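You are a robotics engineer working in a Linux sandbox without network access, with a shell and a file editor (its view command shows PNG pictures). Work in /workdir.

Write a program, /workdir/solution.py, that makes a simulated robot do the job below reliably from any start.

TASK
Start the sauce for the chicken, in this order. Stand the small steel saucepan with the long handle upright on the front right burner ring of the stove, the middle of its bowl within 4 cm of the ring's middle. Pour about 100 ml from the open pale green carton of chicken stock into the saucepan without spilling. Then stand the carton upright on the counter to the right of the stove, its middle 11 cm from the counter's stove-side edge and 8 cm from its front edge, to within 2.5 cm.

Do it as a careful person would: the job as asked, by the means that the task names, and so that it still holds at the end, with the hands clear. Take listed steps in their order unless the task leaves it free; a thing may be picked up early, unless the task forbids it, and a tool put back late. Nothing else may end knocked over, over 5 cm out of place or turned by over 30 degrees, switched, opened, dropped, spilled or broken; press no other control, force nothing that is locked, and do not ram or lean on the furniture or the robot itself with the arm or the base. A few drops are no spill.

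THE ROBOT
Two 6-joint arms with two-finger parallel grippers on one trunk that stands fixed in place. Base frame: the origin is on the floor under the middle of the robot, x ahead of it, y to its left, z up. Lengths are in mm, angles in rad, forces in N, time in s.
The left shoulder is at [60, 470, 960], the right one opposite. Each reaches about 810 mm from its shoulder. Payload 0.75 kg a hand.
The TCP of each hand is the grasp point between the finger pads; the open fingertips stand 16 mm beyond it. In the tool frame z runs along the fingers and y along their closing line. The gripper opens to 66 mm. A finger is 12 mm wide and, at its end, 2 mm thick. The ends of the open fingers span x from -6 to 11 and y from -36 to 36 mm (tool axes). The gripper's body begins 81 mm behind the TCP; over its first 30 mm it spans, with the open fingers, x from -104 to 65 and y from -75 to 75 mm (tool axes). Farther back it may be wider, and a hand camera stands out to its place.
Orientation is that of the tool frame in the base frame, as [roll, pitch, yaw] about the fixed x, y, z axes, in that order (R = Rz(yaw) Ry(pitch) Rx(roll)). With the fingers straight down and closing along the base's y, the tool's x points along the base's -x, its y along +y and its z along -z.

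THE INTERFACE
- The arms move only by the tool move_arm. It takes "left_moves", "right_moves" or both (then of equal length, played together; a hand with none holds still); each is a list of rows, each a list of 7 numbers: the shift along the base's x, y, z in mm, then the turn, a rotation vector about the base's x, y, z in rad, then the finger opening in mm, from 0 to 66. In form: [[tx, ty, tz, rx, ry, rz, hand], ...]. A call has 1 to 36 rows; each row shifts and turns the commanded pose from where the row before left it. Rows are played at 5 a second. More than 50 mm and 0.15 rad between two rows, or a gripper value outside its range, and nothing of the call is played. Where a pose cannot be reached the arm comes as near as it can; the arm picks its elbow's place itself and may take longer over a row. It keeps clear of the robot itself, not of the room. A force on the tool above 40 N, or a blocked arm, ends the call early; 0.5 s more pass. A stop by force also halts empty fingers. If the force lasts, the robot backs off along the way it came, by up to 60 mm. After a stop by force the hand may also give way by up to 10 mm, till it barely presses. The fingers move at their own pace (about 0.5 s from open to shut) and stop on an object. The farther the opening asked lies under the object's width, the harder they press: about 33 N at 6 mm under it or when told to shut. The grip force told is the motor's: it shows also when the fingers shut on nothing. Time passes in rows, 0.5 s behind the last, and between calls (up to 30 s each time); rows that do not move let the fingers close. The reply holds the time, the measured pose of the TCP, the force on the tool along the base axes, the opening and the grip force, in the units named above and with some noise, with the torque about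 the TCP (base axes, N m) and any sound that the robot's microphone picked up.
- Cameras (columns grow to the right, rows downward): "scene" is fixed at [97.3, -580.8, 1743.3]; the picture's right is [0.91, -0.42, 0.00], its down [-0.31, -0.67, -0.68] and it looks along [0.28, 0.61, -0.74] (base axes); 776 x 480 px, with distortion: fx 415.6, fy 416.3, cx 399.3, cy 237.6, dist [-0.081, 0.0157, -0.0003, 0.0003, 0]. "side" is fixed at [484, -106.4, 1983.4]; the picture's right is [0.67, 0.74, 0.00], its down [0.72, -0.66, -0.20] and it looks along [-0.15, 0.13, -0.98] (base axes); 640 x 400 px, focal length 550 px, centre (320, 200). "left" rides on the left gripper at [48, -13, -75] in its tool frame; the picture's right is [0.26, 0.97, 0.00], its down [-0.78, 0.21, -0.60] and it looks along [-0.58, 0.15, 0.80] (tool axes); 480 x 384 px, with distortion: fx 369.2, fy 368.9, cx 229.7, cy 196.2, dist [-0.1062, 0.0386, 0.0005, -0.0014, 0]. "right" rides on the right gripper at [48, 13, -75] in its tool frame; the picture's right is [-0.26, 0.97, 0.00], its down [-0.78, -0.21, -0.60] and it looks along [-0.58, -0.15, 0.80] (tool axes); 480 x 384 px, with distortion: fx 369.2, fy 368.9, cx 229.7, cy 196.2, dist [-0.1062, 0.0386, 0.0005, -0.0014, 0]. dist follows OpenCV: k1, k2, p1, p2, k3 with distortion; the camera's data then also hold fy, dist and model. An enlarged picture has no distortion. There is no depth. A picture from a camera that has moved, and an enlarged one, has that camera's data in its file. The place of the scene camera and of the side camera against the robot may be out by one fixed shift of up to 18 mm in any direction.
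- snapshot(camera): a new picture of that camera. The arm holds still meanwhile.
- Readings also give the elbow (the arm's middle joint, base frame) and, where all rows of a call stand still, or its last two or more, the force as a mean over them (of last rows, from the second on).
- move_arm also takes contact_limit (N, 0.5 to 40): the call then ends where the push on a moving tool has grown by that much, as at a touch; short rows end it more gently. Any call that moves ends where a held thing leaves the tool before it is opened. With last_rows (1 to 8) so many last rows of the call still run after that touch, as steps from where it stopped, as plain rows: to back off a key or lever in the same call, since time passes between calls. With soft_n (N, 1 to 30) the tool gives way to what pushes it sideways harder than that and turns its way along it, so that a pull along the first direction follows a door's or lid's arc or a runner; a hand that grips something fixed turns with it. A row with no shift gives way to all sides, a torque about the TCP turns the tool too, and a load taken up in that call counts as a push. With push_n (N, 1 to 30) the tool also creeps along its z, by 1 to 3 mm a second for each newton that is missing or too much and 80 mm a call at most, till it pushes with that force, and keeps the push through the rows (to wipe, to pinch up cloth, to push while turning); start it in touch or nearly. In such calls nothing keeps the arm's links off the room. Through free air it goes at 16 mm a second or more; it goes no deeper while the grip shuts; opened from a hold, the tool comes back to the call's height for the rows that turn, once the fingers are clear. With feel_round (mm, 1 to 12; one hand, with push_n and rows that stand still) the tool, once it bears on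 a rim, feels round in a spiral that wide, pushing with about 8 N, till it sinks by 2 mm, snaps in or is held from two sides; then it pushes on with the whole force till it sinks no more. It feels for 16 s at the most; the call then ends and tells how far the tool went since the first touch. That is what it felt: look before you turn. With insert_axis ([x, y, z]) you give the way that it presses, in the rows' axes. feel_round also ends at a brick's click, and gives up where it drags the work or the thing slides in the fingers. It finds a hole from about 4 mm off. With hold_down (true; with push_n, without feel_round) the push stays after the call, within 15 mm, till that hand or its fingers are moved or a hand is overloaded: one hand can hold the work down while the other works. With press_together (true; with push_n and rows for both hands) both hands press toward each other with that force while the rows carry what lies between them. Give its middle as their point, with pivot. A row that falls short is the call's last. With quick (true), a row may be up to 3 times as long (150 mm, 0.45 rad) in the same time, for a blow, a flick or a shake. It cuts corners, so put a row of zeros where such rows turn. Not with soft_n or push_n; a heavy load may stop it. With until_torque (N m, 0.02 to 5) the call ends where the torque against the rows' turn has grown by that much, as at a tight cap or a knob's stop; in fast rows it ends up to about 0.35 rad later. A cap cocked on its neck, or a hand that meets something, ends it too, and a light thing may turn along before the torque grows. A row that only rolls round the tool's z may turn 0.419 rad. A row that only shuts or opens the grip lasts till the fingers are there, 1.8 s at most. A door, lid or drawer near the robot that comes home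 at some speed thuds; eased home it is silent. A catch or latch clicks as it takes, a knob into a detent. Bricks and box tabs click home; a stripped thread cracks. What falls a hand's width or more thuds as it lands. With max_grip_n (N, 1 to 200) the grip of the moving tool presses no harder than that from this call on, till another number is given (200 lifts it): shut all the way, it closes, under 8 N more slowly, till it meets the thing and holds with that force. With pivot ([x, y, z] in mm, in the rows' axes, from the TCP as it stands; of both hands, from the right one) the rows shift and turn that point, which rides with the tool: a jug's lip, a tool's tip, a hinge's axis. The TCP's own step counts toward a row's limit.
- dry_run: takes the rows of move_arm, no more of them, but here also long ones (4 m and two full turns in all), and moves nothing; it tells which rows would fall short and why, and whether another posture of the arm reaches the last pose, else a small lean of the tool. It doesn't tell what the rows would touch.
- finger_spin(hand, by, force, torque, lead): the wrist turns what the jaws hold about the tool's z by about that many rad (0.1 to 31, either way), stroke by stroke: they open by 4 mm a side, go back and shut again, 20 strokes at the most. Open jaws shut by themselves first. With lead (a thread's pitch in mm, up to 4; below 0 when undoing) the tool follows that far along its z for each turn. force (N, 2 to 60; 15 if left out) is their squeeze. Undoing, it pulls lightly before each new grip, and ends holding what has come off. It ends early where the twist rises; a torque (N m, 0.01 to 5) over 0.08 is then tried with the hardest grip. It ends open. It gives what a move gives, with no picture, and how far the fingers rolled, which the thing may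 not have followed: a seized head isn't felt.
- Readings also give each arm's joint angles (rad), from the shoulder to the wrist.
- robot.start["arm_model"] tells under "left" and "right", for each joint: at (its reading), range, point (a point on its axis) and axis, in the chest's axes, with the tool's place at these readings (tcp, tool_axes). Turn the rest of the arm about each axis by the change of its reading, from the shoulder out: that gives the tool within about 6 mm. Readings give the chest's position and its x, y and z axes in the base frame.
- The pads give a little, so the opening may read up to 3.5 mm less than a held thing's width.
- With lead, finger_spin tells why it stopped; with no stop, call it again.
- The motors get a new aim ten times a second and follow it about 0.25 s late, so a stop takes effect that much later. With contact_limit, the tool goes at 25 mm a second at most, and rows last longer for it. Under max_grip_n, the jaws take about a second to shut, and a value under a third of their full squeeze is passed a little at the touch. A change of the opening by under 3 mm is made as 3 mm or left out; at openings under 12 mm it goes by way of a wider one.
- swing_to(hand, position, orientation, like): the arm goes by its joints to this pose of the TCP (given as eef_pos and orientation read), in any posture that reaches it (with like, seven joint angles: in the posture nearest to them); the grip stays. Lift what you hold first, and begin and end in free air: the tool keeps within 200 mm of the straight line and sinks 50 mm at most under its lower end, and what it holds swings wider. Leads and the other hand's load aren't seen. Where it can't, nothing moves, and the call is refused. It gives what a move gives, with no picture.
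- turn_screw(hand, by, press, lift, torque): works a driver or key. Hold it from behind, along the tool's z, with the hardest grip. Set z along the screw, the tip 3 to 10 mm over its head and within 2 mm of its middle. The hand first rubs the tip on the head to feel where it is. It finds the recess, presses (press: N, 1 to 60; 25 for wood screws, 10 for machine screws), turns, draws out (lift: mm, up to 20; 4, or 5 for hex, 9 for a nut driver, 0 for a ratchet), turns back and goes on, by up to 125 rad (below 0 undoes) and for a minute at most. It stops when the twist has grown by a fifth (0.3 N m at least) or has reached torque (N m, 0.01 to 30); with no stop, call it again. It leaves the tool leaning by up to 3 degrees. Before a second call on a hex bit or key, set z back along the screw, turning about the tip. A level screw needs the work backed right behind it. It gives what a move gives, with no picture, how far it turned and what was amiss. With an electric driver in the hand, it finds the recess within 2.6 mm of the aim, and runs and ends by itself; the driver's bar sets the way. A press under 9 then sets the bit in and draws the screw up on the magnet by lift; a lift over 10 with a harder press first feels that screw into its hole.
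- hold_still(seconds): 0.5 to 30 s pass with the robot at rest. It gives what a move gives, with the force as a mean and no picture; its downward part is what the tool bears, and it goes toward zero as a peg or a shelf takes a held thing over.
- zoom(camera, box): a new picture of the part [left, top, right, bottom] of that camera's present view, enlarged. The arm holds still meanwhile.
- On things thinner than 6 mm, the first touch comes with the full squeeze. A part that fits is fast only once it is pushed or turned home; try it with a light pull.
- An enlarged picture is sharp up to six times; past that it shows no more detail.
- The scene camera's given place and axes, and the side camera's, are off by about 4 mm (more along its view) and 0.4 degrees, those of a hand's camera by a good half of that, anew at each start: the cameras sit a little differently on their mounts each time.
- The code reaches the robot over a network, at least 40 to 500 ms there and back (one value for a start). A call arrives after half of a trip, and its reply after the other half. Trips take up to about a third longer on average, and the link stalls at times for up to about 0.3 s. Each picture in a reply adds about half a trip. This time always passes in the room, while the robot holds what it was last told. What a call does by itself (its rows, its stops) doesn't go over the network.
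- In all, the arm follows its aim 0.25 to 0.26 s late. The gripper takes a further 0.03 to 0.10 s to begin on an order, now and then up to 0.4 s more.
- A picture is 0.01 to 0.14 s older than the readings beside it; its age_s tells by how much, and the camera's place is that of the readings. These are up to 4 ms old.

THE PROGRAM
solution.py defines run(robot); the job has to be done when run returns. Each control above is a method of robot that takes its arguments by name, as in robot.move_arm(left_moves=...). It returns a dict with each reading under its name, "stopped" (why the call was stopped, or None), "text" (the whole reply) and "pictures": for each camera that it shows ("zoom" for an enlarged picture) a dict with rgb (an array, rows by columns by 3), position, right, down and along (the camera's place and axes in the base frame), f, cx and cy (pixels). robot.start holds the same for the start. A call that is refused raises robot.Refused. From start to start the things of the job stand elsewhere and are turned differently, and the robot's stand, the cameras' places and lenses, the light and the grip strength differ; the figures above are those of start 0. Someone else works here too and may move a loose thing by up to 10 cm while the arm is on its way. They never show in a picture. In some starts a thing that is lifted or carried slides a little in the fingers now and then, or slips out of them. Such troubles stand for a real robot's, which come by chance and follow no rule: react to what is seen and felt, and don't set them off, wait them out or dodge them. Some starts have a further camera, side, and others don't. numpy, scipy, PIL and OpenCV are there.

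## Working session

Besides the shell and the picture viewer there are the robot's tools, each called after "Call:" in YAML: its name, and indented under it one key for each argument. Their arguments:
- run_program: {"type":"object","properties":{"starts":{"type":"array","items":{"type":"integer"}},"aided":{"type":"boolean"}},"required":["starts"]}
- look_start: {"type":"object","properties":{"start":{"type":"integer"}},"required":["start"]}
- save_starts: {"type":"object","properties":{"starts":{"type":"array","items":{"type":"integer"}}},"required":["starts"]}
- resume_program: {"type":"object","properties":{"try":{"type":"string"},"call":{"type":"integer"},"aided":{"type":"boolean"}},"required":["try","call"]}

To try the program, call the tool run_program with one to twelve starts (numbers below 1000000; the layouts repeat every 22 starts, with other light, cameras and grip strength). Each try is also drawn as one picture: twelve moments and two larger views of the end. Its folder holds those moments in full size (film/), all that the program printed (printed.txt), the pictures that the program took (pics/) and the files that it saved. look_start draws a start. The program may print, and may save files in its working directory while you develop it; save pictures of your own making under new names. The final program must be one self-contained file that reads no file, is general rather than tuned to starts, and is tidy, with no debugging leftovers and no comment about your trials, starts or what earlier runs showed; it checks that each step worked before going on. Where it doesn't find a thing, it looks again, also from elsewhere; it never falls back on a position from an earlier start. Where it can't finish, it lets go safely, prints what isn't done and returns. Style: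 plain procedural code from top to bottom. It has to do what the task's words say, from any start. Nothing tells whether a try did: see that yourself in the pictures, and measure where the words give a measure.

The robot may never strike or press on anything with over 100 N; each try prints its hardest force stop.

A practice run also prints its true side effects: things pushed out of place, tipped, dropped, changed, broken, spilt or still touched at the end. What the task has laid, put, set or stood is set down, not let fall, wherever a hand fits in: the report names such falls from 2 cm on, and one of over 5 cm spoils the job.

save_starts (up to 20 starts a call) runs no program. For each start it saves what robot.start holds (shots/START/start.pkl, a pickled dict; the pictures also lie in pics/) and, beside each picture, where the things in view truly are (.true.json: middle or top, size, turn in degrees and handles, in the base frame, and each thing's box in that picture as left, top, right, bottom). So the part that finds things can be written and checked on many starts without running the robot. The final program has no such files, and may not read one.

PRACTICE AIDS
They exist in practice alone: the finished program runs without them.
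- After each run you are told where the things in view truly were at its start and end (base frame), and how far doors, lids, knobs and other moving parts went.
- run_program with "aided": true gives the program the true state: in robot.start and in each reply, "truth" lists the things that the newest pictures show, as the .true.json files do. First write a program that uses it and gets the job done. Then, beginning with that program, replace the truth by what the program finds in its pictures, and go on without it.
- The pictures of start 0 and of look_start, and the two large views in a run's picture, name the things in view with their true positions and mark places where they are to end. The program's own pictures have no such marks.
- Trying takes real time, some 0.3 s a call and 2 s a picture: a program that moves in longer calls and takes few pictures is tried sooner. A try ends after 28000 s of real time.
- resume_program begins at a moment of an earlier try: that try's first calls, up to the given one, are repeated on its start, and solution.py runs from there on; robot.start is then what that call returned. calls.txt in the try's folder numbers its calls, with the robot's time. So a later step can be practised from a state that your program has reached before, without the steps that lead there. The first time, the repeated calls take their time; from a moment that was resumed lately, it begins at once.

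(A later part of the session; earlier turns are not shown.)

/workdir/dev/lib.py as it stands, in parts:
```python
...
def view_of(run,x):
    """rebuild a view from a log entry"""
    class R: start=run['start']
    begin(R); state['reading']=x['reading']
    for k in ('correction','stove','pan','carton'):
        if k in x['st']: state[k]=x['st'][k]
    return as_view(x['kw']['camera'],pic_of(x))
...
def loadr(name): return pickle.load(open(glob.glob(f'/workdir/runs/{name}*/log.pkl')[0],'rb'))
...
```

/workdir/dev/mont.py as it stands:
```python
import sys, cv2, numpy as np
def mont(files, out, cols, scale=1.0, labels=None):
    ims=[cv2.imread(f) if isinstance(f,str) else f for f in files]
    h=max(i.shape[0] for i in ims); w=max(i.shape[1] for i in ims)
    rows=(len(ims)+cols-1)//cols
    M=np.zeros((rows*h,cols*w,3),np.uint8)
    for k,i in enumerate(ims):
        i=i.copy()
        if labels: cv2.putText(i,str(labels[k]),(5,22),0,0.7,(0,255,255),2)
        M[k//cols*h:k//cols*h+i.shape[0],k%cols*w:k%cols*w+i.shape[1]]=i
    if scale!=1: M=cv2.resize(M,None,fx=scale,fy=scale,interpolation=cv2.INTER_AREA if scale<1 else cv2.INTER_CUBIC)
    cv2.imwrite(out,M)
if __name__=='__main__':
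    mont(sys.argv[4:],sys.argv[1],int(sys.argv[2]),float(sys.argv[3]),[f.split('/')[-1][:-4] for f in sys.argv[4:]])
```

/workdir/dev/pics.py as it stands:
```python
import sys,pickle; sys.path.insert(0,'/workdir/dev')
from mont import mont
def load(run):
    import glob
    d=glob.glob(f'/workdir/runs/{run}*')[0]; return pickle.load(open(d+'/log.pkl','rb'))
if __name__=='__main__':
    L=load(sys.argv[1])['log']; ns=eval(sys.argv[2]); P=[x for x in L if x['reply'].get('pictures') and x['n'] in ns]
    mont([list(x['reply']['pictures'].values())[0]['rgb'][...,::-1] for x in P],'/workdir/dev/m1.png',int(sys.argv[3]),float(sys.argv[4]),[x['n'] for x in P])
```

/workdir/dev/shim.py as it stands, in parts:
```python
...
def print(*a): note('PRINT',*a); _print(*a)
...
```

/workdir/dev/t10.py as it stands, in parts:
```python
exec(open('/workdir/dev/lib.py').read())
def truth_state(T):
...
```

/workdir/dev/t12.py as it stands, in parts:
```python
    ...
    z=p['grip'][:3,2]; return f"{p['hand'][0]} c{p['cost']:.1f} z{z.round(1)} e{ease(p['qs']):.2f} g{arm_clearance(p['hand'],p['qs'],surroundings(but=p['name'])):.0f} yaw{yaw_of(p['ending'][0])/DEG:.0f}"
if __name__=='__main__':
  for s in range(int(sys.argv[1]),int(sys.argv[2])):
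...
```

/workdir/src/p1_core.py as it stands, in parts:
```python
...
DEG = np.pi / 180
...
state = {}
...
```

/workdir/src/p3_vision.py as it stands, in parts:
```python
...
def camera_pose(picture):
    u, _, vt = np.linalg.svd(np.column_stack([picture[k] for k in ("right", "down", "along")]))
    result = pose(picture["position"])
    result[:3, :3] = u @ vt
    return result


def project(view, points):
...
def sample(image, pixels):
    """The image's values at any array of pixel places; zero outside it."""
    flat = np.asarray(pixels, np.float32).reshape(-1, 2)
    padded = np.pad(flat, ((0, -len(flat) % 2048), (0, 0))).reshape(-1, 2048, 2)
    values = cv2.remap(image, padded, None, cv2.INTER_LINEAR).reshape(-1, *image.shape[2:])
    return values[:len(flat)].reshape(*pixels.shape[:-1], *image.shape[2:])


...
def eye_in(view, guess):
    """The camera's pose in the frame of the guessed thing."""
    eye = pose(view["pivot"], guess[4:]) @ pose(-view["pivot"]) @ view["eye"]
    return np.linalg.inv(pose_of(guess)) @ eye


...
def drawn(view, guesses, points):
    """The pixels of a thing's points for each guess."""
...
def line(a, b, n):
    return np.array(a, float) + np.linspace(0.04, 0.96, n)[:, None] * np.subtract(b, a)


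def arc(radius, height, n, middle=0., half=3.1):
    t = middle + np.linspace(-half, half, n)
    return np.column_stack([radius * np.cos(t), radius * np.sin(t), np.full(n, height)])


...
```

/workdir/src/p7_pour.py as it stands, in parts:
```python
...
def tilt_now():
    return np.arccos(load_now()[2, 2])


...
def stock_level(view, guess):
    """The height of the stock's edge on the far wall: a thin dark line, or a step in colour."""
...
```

View /workdir/dev/m1.png

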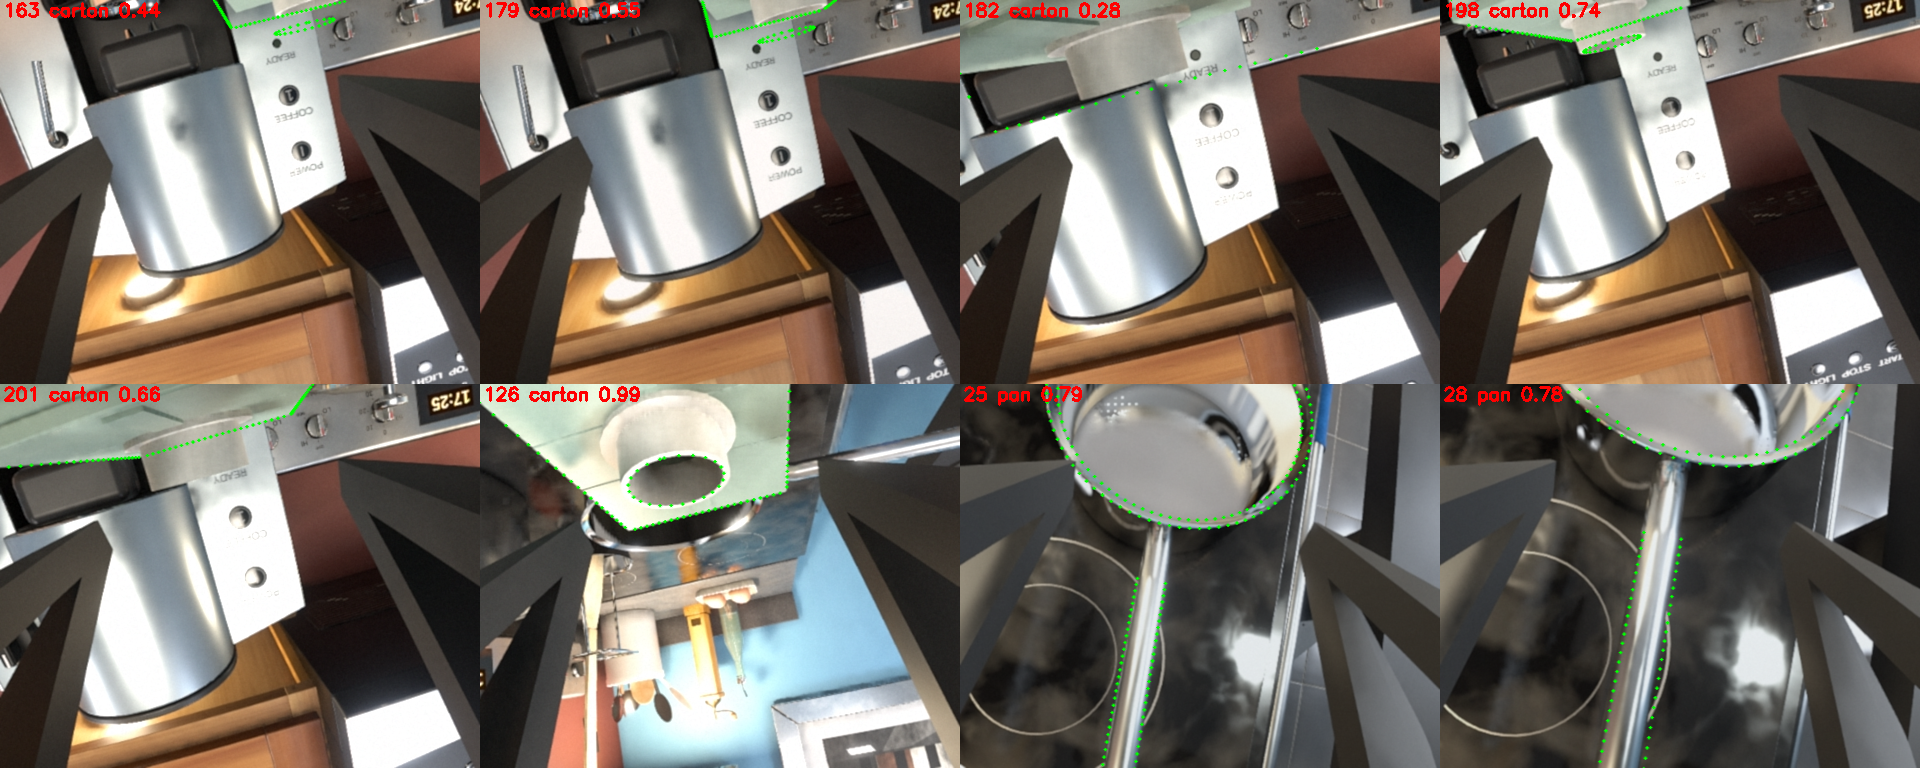

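```bash
cd /workdir; cat > solution.py <<'E'
import numpy as np
def run(robot):
    def show(r,t):
        print(t,r.get('left_eef_pos'),r.get('left_wrist_force'),r.get('left_torque'),[ (x['centre'],x.get('size'),x['box']) for x in r.get('truth') or [] if x['name']=='small saucepan'])
    show(robot.start,'start')
    r=robot.snapshot(camera='scene'); show(r,'snap')
    b=[x['box'] for x in r['truth'] if x['name']=='small saucepan'][0]
    box=[int(b[0]-50),int(b[1]-60),int(b[2]+50),int(b[3]+5)]
    robot.zoom(camera='scene',box=box); robot.snapshot(camera='left')
    r=robot.snapshot(camera='side'); b=[x['box'] for x in r['truth'] if x['name']=='small saucepan']
    if b: b=b[0]; robot.zoom(camera='side',box=[max(0,int(b[0]-60)),max(0,int(b[1]-60)),min(640,int(b[2]+60)),min(400,int(b[3]+60))])
    for k in range(4):
        show(robot.move_arm(left_moves=[[0,0,-6,0,0,0,66]]),k); show(robot.zoom(camera='scene',box=box),'z')
    robot.snapshot(camera='left')
E
```

```text
(no output)
```

Call:
resume_program:
  try: "011_start3"
  call: 29
  aided: true

```text
start 3: the program crashed; ended at 64 s after 0 calls; force stops 0; side effects: none; picture: runs/012_start3/film.png
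truly, at the start (base frame, mm): small saucepan middle [457.0, 187.0, 962.0], turned 93.0 degrees; front right burner top [510.0, -100.0, 912.0], turned -90.0 degrees; stock carton middle [462.0, -331.0, 1002.0], turned -90.0 degrees; kitchen counter middle [706.0, -1400.0, 949.0], turned -90.0 degrees; carton cap middle [400.0, -250.0, 918.0], turned -90.0 degrees; egg middle [516.0, 581.0, 938.0], turned -100.0 degrees; espresso power button middle [589.0, -349.0, 1182.0], slid to -0.0 (shut 0.0, open 2.0); egg middle [516.0, 636.0, 938.0], turned -102.0 degrees; egg dish middle [550.0, 600.0, 925.0], turned -90.0 degrees; egg middle [588.0, 581.0, 938.0], turned -103.0 degrees; microwave start button middle [587.0, -165.0, 1464.0], slid to -0.0 (shut 0.0, open 2.0); microwave stop button middle [587.0, -213.0, 1464.0], slid to -0.0 (shut 0.0, open 2.0); stove light button middle [587.0, -260.0, 1464.0], slid to -0.0 (shut 0.0, open 2.0); egg middle [589.0, 636.0, 938.0], turned -104.0 degrees; oil bottle stopper middle [575.0, 780.0, 1197.0], turned -50.0 degrees; steel milk jug middle [552.0, -466.0, 998.0], turned -85.0 degrees
truly, at the end (base frame, mm): small saucepan middle [457.0, 187.0, 962.0], turned 93.0 degrees; front right burner top [510.0, -100.0, 912.0], turned -90.0 degrees; stock carton middle [462.0, -331.0, 1002.0], turned -90.0 degrees; kitchen counter middle [706.0, -1400.0, 949.0], turned -90.0 degrees; upright spoon rest middle [690.0, 100.0, 999.0], turned -90.0 degrees; chicken breast middle [342.0, -583.0, 929.0]; wooden spatula middle [714.0, 100.0, 1082.0], turned -90.0 degrees; egg middle [516.0, 581.0, 938.0], turned -100.0 degrees; chicken breast middle [346.0, -714.0, 935.0]; egg middle [588.0, 581.0, 938.0], turned -103.0 degrees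; carton cap middle [400.0, -250.0, 918.0], turned -90.0 degrees; egg dish middle [550.0, 600.0, 925.0], turned -90.0 degrees; chicken breast middle [455.0, -645.0, 935.0]; steel milk jug middle [552.0, -466.0, 998.0], turned -85.0 degrees; egg middle [516.0, 636.0, 938.0], turned -102.0 degrees; baking sheet middle [419.0, -724.0, 932.0], turned -72.0 degrees
truly, parts that move: espresso power button slides from 0 (shut) to 2 (open) mm: -0 at the start, -0 to -0 on the way, -0 at the end; microwave start button slides from 0 (shut) to 2 (open) mm: -0 at the start, -0 to -0 on the way, -0 at the end; microwave stop button slides from 0 (shut) to 2 (open) mm: -0 at the start, -0 to -0 on the way, -0 at the end; stove light button slides from 0 (shut) to 2 (open) mm: -0 at the start, -0 to -0 on the way, -0 at the end; microwave time dial turns from 0 (shut) to 300 (open) degrees: 0 at the start, 0 to 0 on the way, 0 at the end; hot water knob turns from 0 (shut) to 90 (open) degrees: 0 at the start, 0 to 0 on the way, 0 at the end; grinder head turns from 0 (shut) to 360 (open) degrees: 0 at the start, 0 to 0 on the way, 0 at the end
Traceback (most recent call last):
  File "solution.py", line 5, in run
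    show(robot.start,'start')
    ~~~~^^^^^^^^^^^^^^^^^^^^^
  File "solution.py", line 4, in show
    print(t,r.get('left_eef_pos'),r.get('left_wrist_force'),r.get('left_torque'),[ (x['centre'],x.get('size'),x['box']) for x in r.get('truth') or [] if x['name']=='small saucepan'])
                                                                                                              ~^^^^^^^
KeyError: 'box'
```

```bash
cd /workdir; sed -i "s/x.get('size'),x\['box'\])/x.get('size'))/" solution.py
```

```text
(no output)
```

Call:
resume_program:
  try: "011_start3"
  call: 29
  aided: true

```text
start 3: the program crashed; ended at 64 s after 1 calls; force stops 0; side effects: none; picture: runs/013_start3/film.png
truly, at the start (base frame, mm): small saucepan middle [457.0, 187.0, 962.0], turned 93.0 degrees; front right burner top [510.0, -100.0, 912.0], turned -90.0 degrees; stock carton middle [462.0, -331.0, 1002.0], turned -90.0 degrees; kitchen counter middle [706.0, -1400.0, 949.0], turned -90.0 degrees; carton cap middle [400.0, -250.0, 918.0], turned -90.0 degrees; egg middle [516.0, 581.0, 938.0], turned -100.0 degrees; espresso power button middle [589.0, -349.0, 1182.0], slid to -0.0 (shut 0.0, open 2.0); egg middle [516.0, 636.0, 938.0], turned -102.0 degrees; egg dish middle [550.0, 600.0, 925.0], turned -90.0 degrees; egg middle [588.0, 581.0, 938.0], turned -103.0 degrees; microwave start button middle [587.0, -165.0, 1464.0], slid to -0.0 (shut 0.0, open 2.0); microwave stop button middle [587.0, -213.0, 1464.0], slid to -0.0 (shut 0.0, open 2.0); stove light button middle [587.0, -260.0, 1464.0], slid to -0.0 (shut 0.0, open 2.0); egg middle [589.0, 636.0, 938.0], turned -104.0 degrees; oil bottle stopper middle [575.0, 780.0, 1197.0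], turned -50.0 degrees; steel milk jug middle [552.0, -466.0, 998.0], turned -85.0 degrees
truly, at the end (base frame, mm): small saucepan middle [457.0, 187.0, 962.0], turned 93.0 degrees; front right burner top [510.0, -100.0, 912.0], turned -90.0 degrees; stock carton middle [462.0, -331.0, 1002.0], turned -90.0 degrees; kitchen counter middle [706.0, -1400.0, 949.0], turned -90.0 degrees; upright spoon rest middle [690.0, 100.0, 999.0], turned -90.0 degrees; chicken breast middle [342.0, -583.0, 929.0]; wooden spatula middle [714.0, 100.0, 1082.0], turned -90.0 degrees; egg middle [516.0, 581.0, 938.0], turned -100.0 degrees; chicken breast middle [346.0, -714.0, 935.0]; egg middle [588.0, 581.0, 938.0], turned -103.0 degrees; carton cap middle [400.0, -250.0, 918.0], turned -90.0 degrees; egg dish middle [550.0, 600.0, 925.0], turned -90.0 degrees; chicken breast middle [455.0, -645.0, 935.0]; steel milk jug middle [552.0, -466.0, 998.0], turned -85.0 degrees; egg middle [516.0, 636.0, 938.0], turned -102.0 degrees; baking sheet middle [419.0, -724.0, 932.0], turned -72.0 degrees
truly, parts that move: espresso power button slides from 0 (shut) to 2 (open) mm: -0 at the start, -0 to -0 on the way, -0 at the end; microwave start button slides from 0 (shut) to 2 (open) mm: -0 at the start, -0 to -0 on the way, -0 at the end; microwave stop button slides from 0 (shut) to 2 (open) mm: -0 at the start, -0 to -0 on the way, -0 at the end; stove light button slides from 0 (shut) to 2 (open) mm: -0 at the start, -0 to -0 on the way, -0 at the end
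start [447.3, 232.4, 995.5] [3.7, 0.2, 7.3] [0.12, 0.24, -0.27] [([457.0, 187.0, 962.0], [320.0, 154.0, 99.0])]
snap None None None [([457.0, 187.0, 962.0], [320.0, 154.0, 99.0])]
Traceback (most recent call last):
  File "solution.py", line 7, in run
    b=[x['box'] for x in r['truth'] if x['name']=='small saucepan'][0]
       ~^^^^^^^
KeyError: 'box'
```

```bash
cd /workdir; cat src/p[1-3]*.py > solution.py; cat >> solution.py <<'E'
def run(robot):
    def show(r,t):
        print(t,r.get('left_eef_pos'),r.get('left_wrist_force'),[(x['centre']) for x in r.get('truth') or [] if x['name']=='small saucepan'])
    def zoom(cam):
        p=robot.snapshot(camera=cam)['pictures'][cam]
        px=project(dict(p,eye=camera_pose(p)),np.array([(x,y,z) for x in (380,530) for y in (180,400) for z in (950,1120)]))
        lo=np.maximum(px.min(0),0); hi=np.minimum(px.max(0),p['rgb'].shape[1::-1])
        return robot.zoom(camera=cam,box=[int(v) for v in (*lo,*hi)])
    zoom('scene'); zoom('side'); robot.snapshot(camera='left')
    for k in range(3):
        show(robot.move_arm(left_moves=[[0,0,-8,0,0,0,66]]),k)
    show(zoom('scene'),'z'); zoom('side'); robot.snapshot(camera='left')
E
```

```text
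(no output)
```

Call:
resume_program:
  try: "011_start3"
  call: 29
  aided: true

```text
start 3: the program ran to its end; ended at 67 s after 13 calls; force stops 0; side effects: saucepan is still touched; picture: runs/014_start3/film.png
truly, at the start (base frame, mm): small saucepan middle [457.0, 187.0, 962.0], turned 93.0 degrees; front right burner top [510.0, -100.0, 912.0], turned -90.0 degrees; stock carton middle [462.0, -331.0, 1002.0], turned -90.0 degrees; kitchen counter middle [706.0, -1400.0, 949.0], turned -90.0 degrees; carton cap middle [400.0, -250.0, 918.0], turned -90.0 degrees; egg middle [516.0, 581.0, 938.0], turned -100.0 degrees; espresso power button middle [589.0, -349.0, 1182.0], slid to -0.0 (shut 0.0, open 2.0); egg middle [516.0, 636.0, 938.0], turned -102.0 degrees; egg dish middle [550.0, 600.0, 925.0], turned -90.0 degrees; egg middle [588.0, 581.0, 938.0], turned -103.0 degrees; microwave start button middle [587.0, -165.0, 1464.0], slid to -0.0 (shut 0.0, open 2.0); microwave stop button middle [587.0, -213.0, 1464.0], slid to -0.0 (shut 0.0, open 2.0); stove light button middle [587.0, -260.0, 1464.0], slid to -0.0 (shut 0.0, open 2.0); egg middle [589.0, 636.0, 938.0], turned -104.0 degrees; oil bottle stopper middle [575.0, 780.0, 1197.0], turned -50.0 degrees; steel milk jug middle [552.0, -466.0, 998.0], turned -85.0 degrees
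truly, at the end (base frame, mm): small saucepan middle [457.0, 187.0, 962.0], turned 93.0 degrees; front right burner top [510.0, -100.0, 912.0], turned -90.0 degrees; stock carton middle [462.0, -331.0, 1002.0], turned -90.0 degrees; kitchen counter middle [706.0, -1400.0, 949.0], turned -90.0 degrees; upright spoon rest middle [690.0, 100.0, 999.0], turned -90.0 degrees; chicken breast middle [342.0, -583.0, 929.0]; wooden spatula middle [714.0, 100.0, 1082.0], turned -90.0 degrees; egg middle [516.0, 581.0, 938.0], turned -100.0 degrees; chicken breast middle [346.0, -714.0, 935.0]; egg middle [588.0, 581.0, 938.0], turned -103.0 degrees; carton cap middle [400.0, -250.0, 918.0], turned -90.0 degrees; egg dish middle [550.0, 600.0, 925.0], turned -90.0 degrees; chicken breast middle [455.0, -645.0, 935.0]; steel milk jug middle [552.0, -466.0, 998.0], turned -85.0 degrees; egg middle [516.0, 636.0, 938.0], turned -102.0 degrees; baking sheet middle [419.0, -724.0, 932.0], turned -72.0 degrees
truly, parts that move: espresso power button slides from 0 (shut) to 2 (open) mm: -0 at the start, -0 to -0 on the way, -0 at the end; microwave start button slides from 0 (shut) to 2 (open) mm: -0 at the start, -0 to -0 on the way, -0 at the end; microwave stop button slides from 0 (shut) to 2 (open) mm: -0 at the start, -0 to -0 on the way, -0 at the end; stove light button slides from 0 (shut) to 2 (open) mm: -0 at the start, -0 to -0 on the way, -0 at the end
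0 [446.7, 231.7, 988.3] [3.2, 1.0, 7.1] [[457.0, 187.0, 962.0]]
1 [446.5, 231.8, 979.9] [3.6, -0.2, 6.2] [[457.0, 187.0, 962.0]]
2 [446.2, 232.0, 971.9] [4.1, -0.6, 7.1] [[457.0, 187.0, 962.0]]
z None None [[457.0, 187.0, 962.0]]
```

```bash
cd /workdir; ls runs/014_start3/pics | grep png | tr '\n' ' '; python3 - <<'E'
import sys,glob,cv2; sys.path.insert(0,'dev')
from mont import mont
f=sorted(glob.glob('runs/014_start3/pics/*.png')); f=[x for x in f if 'zoom' in x or 'left' in x][-6:]
mont([cv2.resize(cv2.imread(x),(500,420)) for x in f],'dev/m1.png',3,1)
E
```

```text
039_scene.png 040_zoom.png 041_side.png 042_zoom.png 043_left.png 047_scene.png 048_zoom.png 049_side.png 050_zoom.png 051_left.png 
```

View /workdir/dev/m1.png

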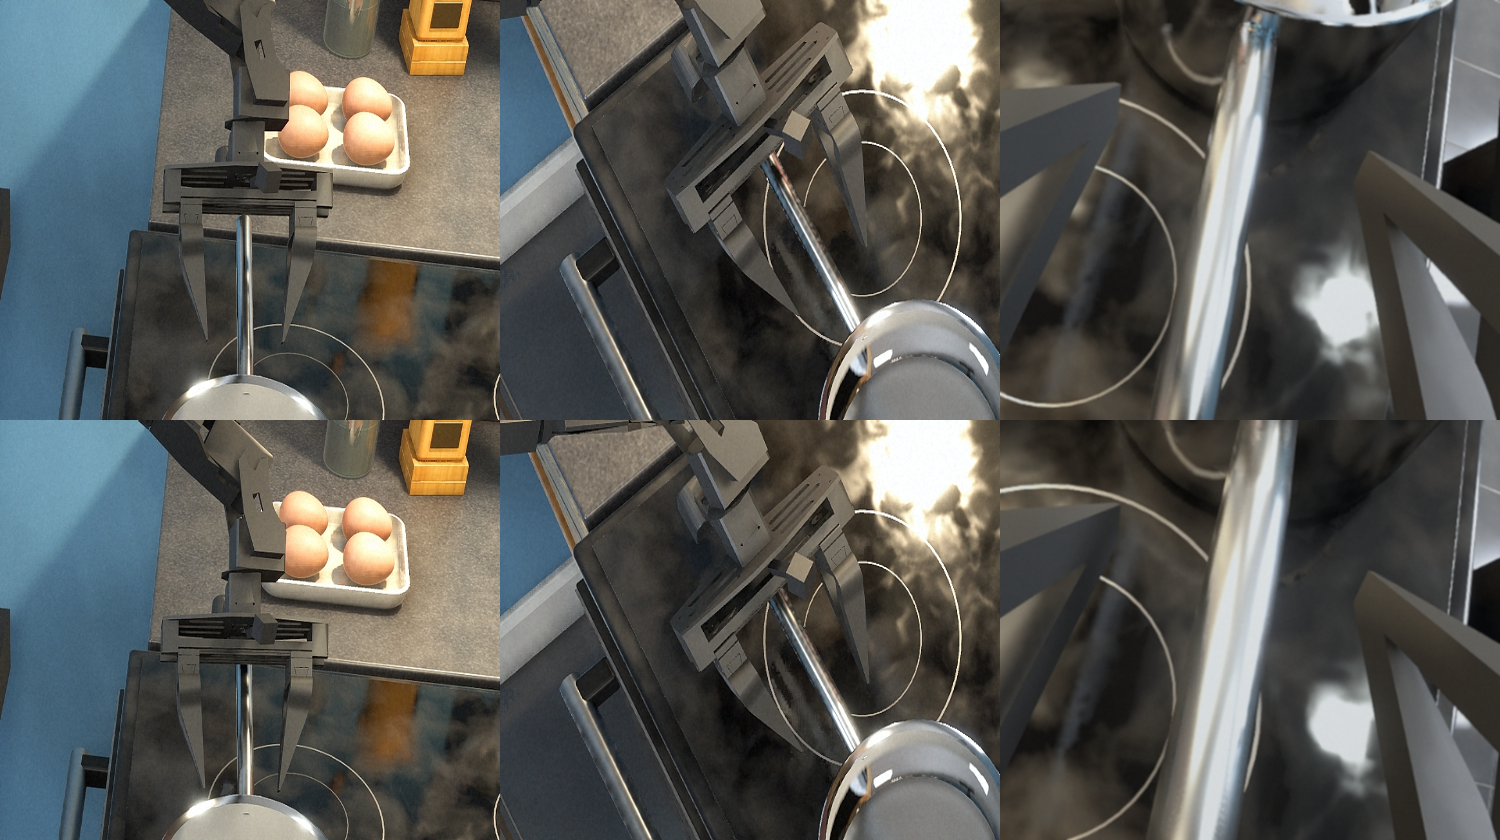

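```bash
cd /workdir; cat > dev/t13.py <<'E'
exec(open('/workdir/dev/lib.py').read())
def pour_frames(name):
    R=loadr(name); out=[]
    for x in R['log']:
        if x['call']=='zoom' and x['kw']['camera']=='left' and x['st'].get('load') and x.get('fits'):
            v=view_of(R,x); state['load']=x['st']['load']; out.append((x['n'],tilt_now(),v,x['fits'][-1][1],x['reading']['t']))
    return out
def unrolled(v,g,half=1.0,zs=np.arange(28,0,-.2)):
    e=eye_in(v,g)[:3,3]; W=np.array([arc(70.5,z,400,np.arctan2(-e[1],-e[0]),half) for z in zs])
    im=np.ascontiguousarray(sample(v['rgb'],drawn(v,g,W.reshape(-1,3))[0]).reshape(*W.shape)[...,::-1])
    for z in (5,10,15,20): k=int((28-z)/.2); cv2.line(im,(0,k),(14,k),(255,0,0)); cv2.putText(im,str(z),(16,k+4),0,.35,(255,0,0))
    return im
if __name__=='__main__':
    F=pour_frames(sys.argv[1]); k=int(sys.argv[2]); ims=[]
    for n,t,v,g,tt in F[-k:]:
        a=cv2.resize(v['rgb'][...,::-1],(400,320)); cv2.putText(a,f'{n} {t/DEG:.1f} {stock_level(v,g)[0]:.1f}',(2,14),0,.5,(0,255,0),2); ims.append(np.vstack([a,unrolled(v,g)]))
    mont(ims,'dev/m1.png',4,1)
E
python3 dev/t13.py 011_start1 8
```

```text
(no output)
```

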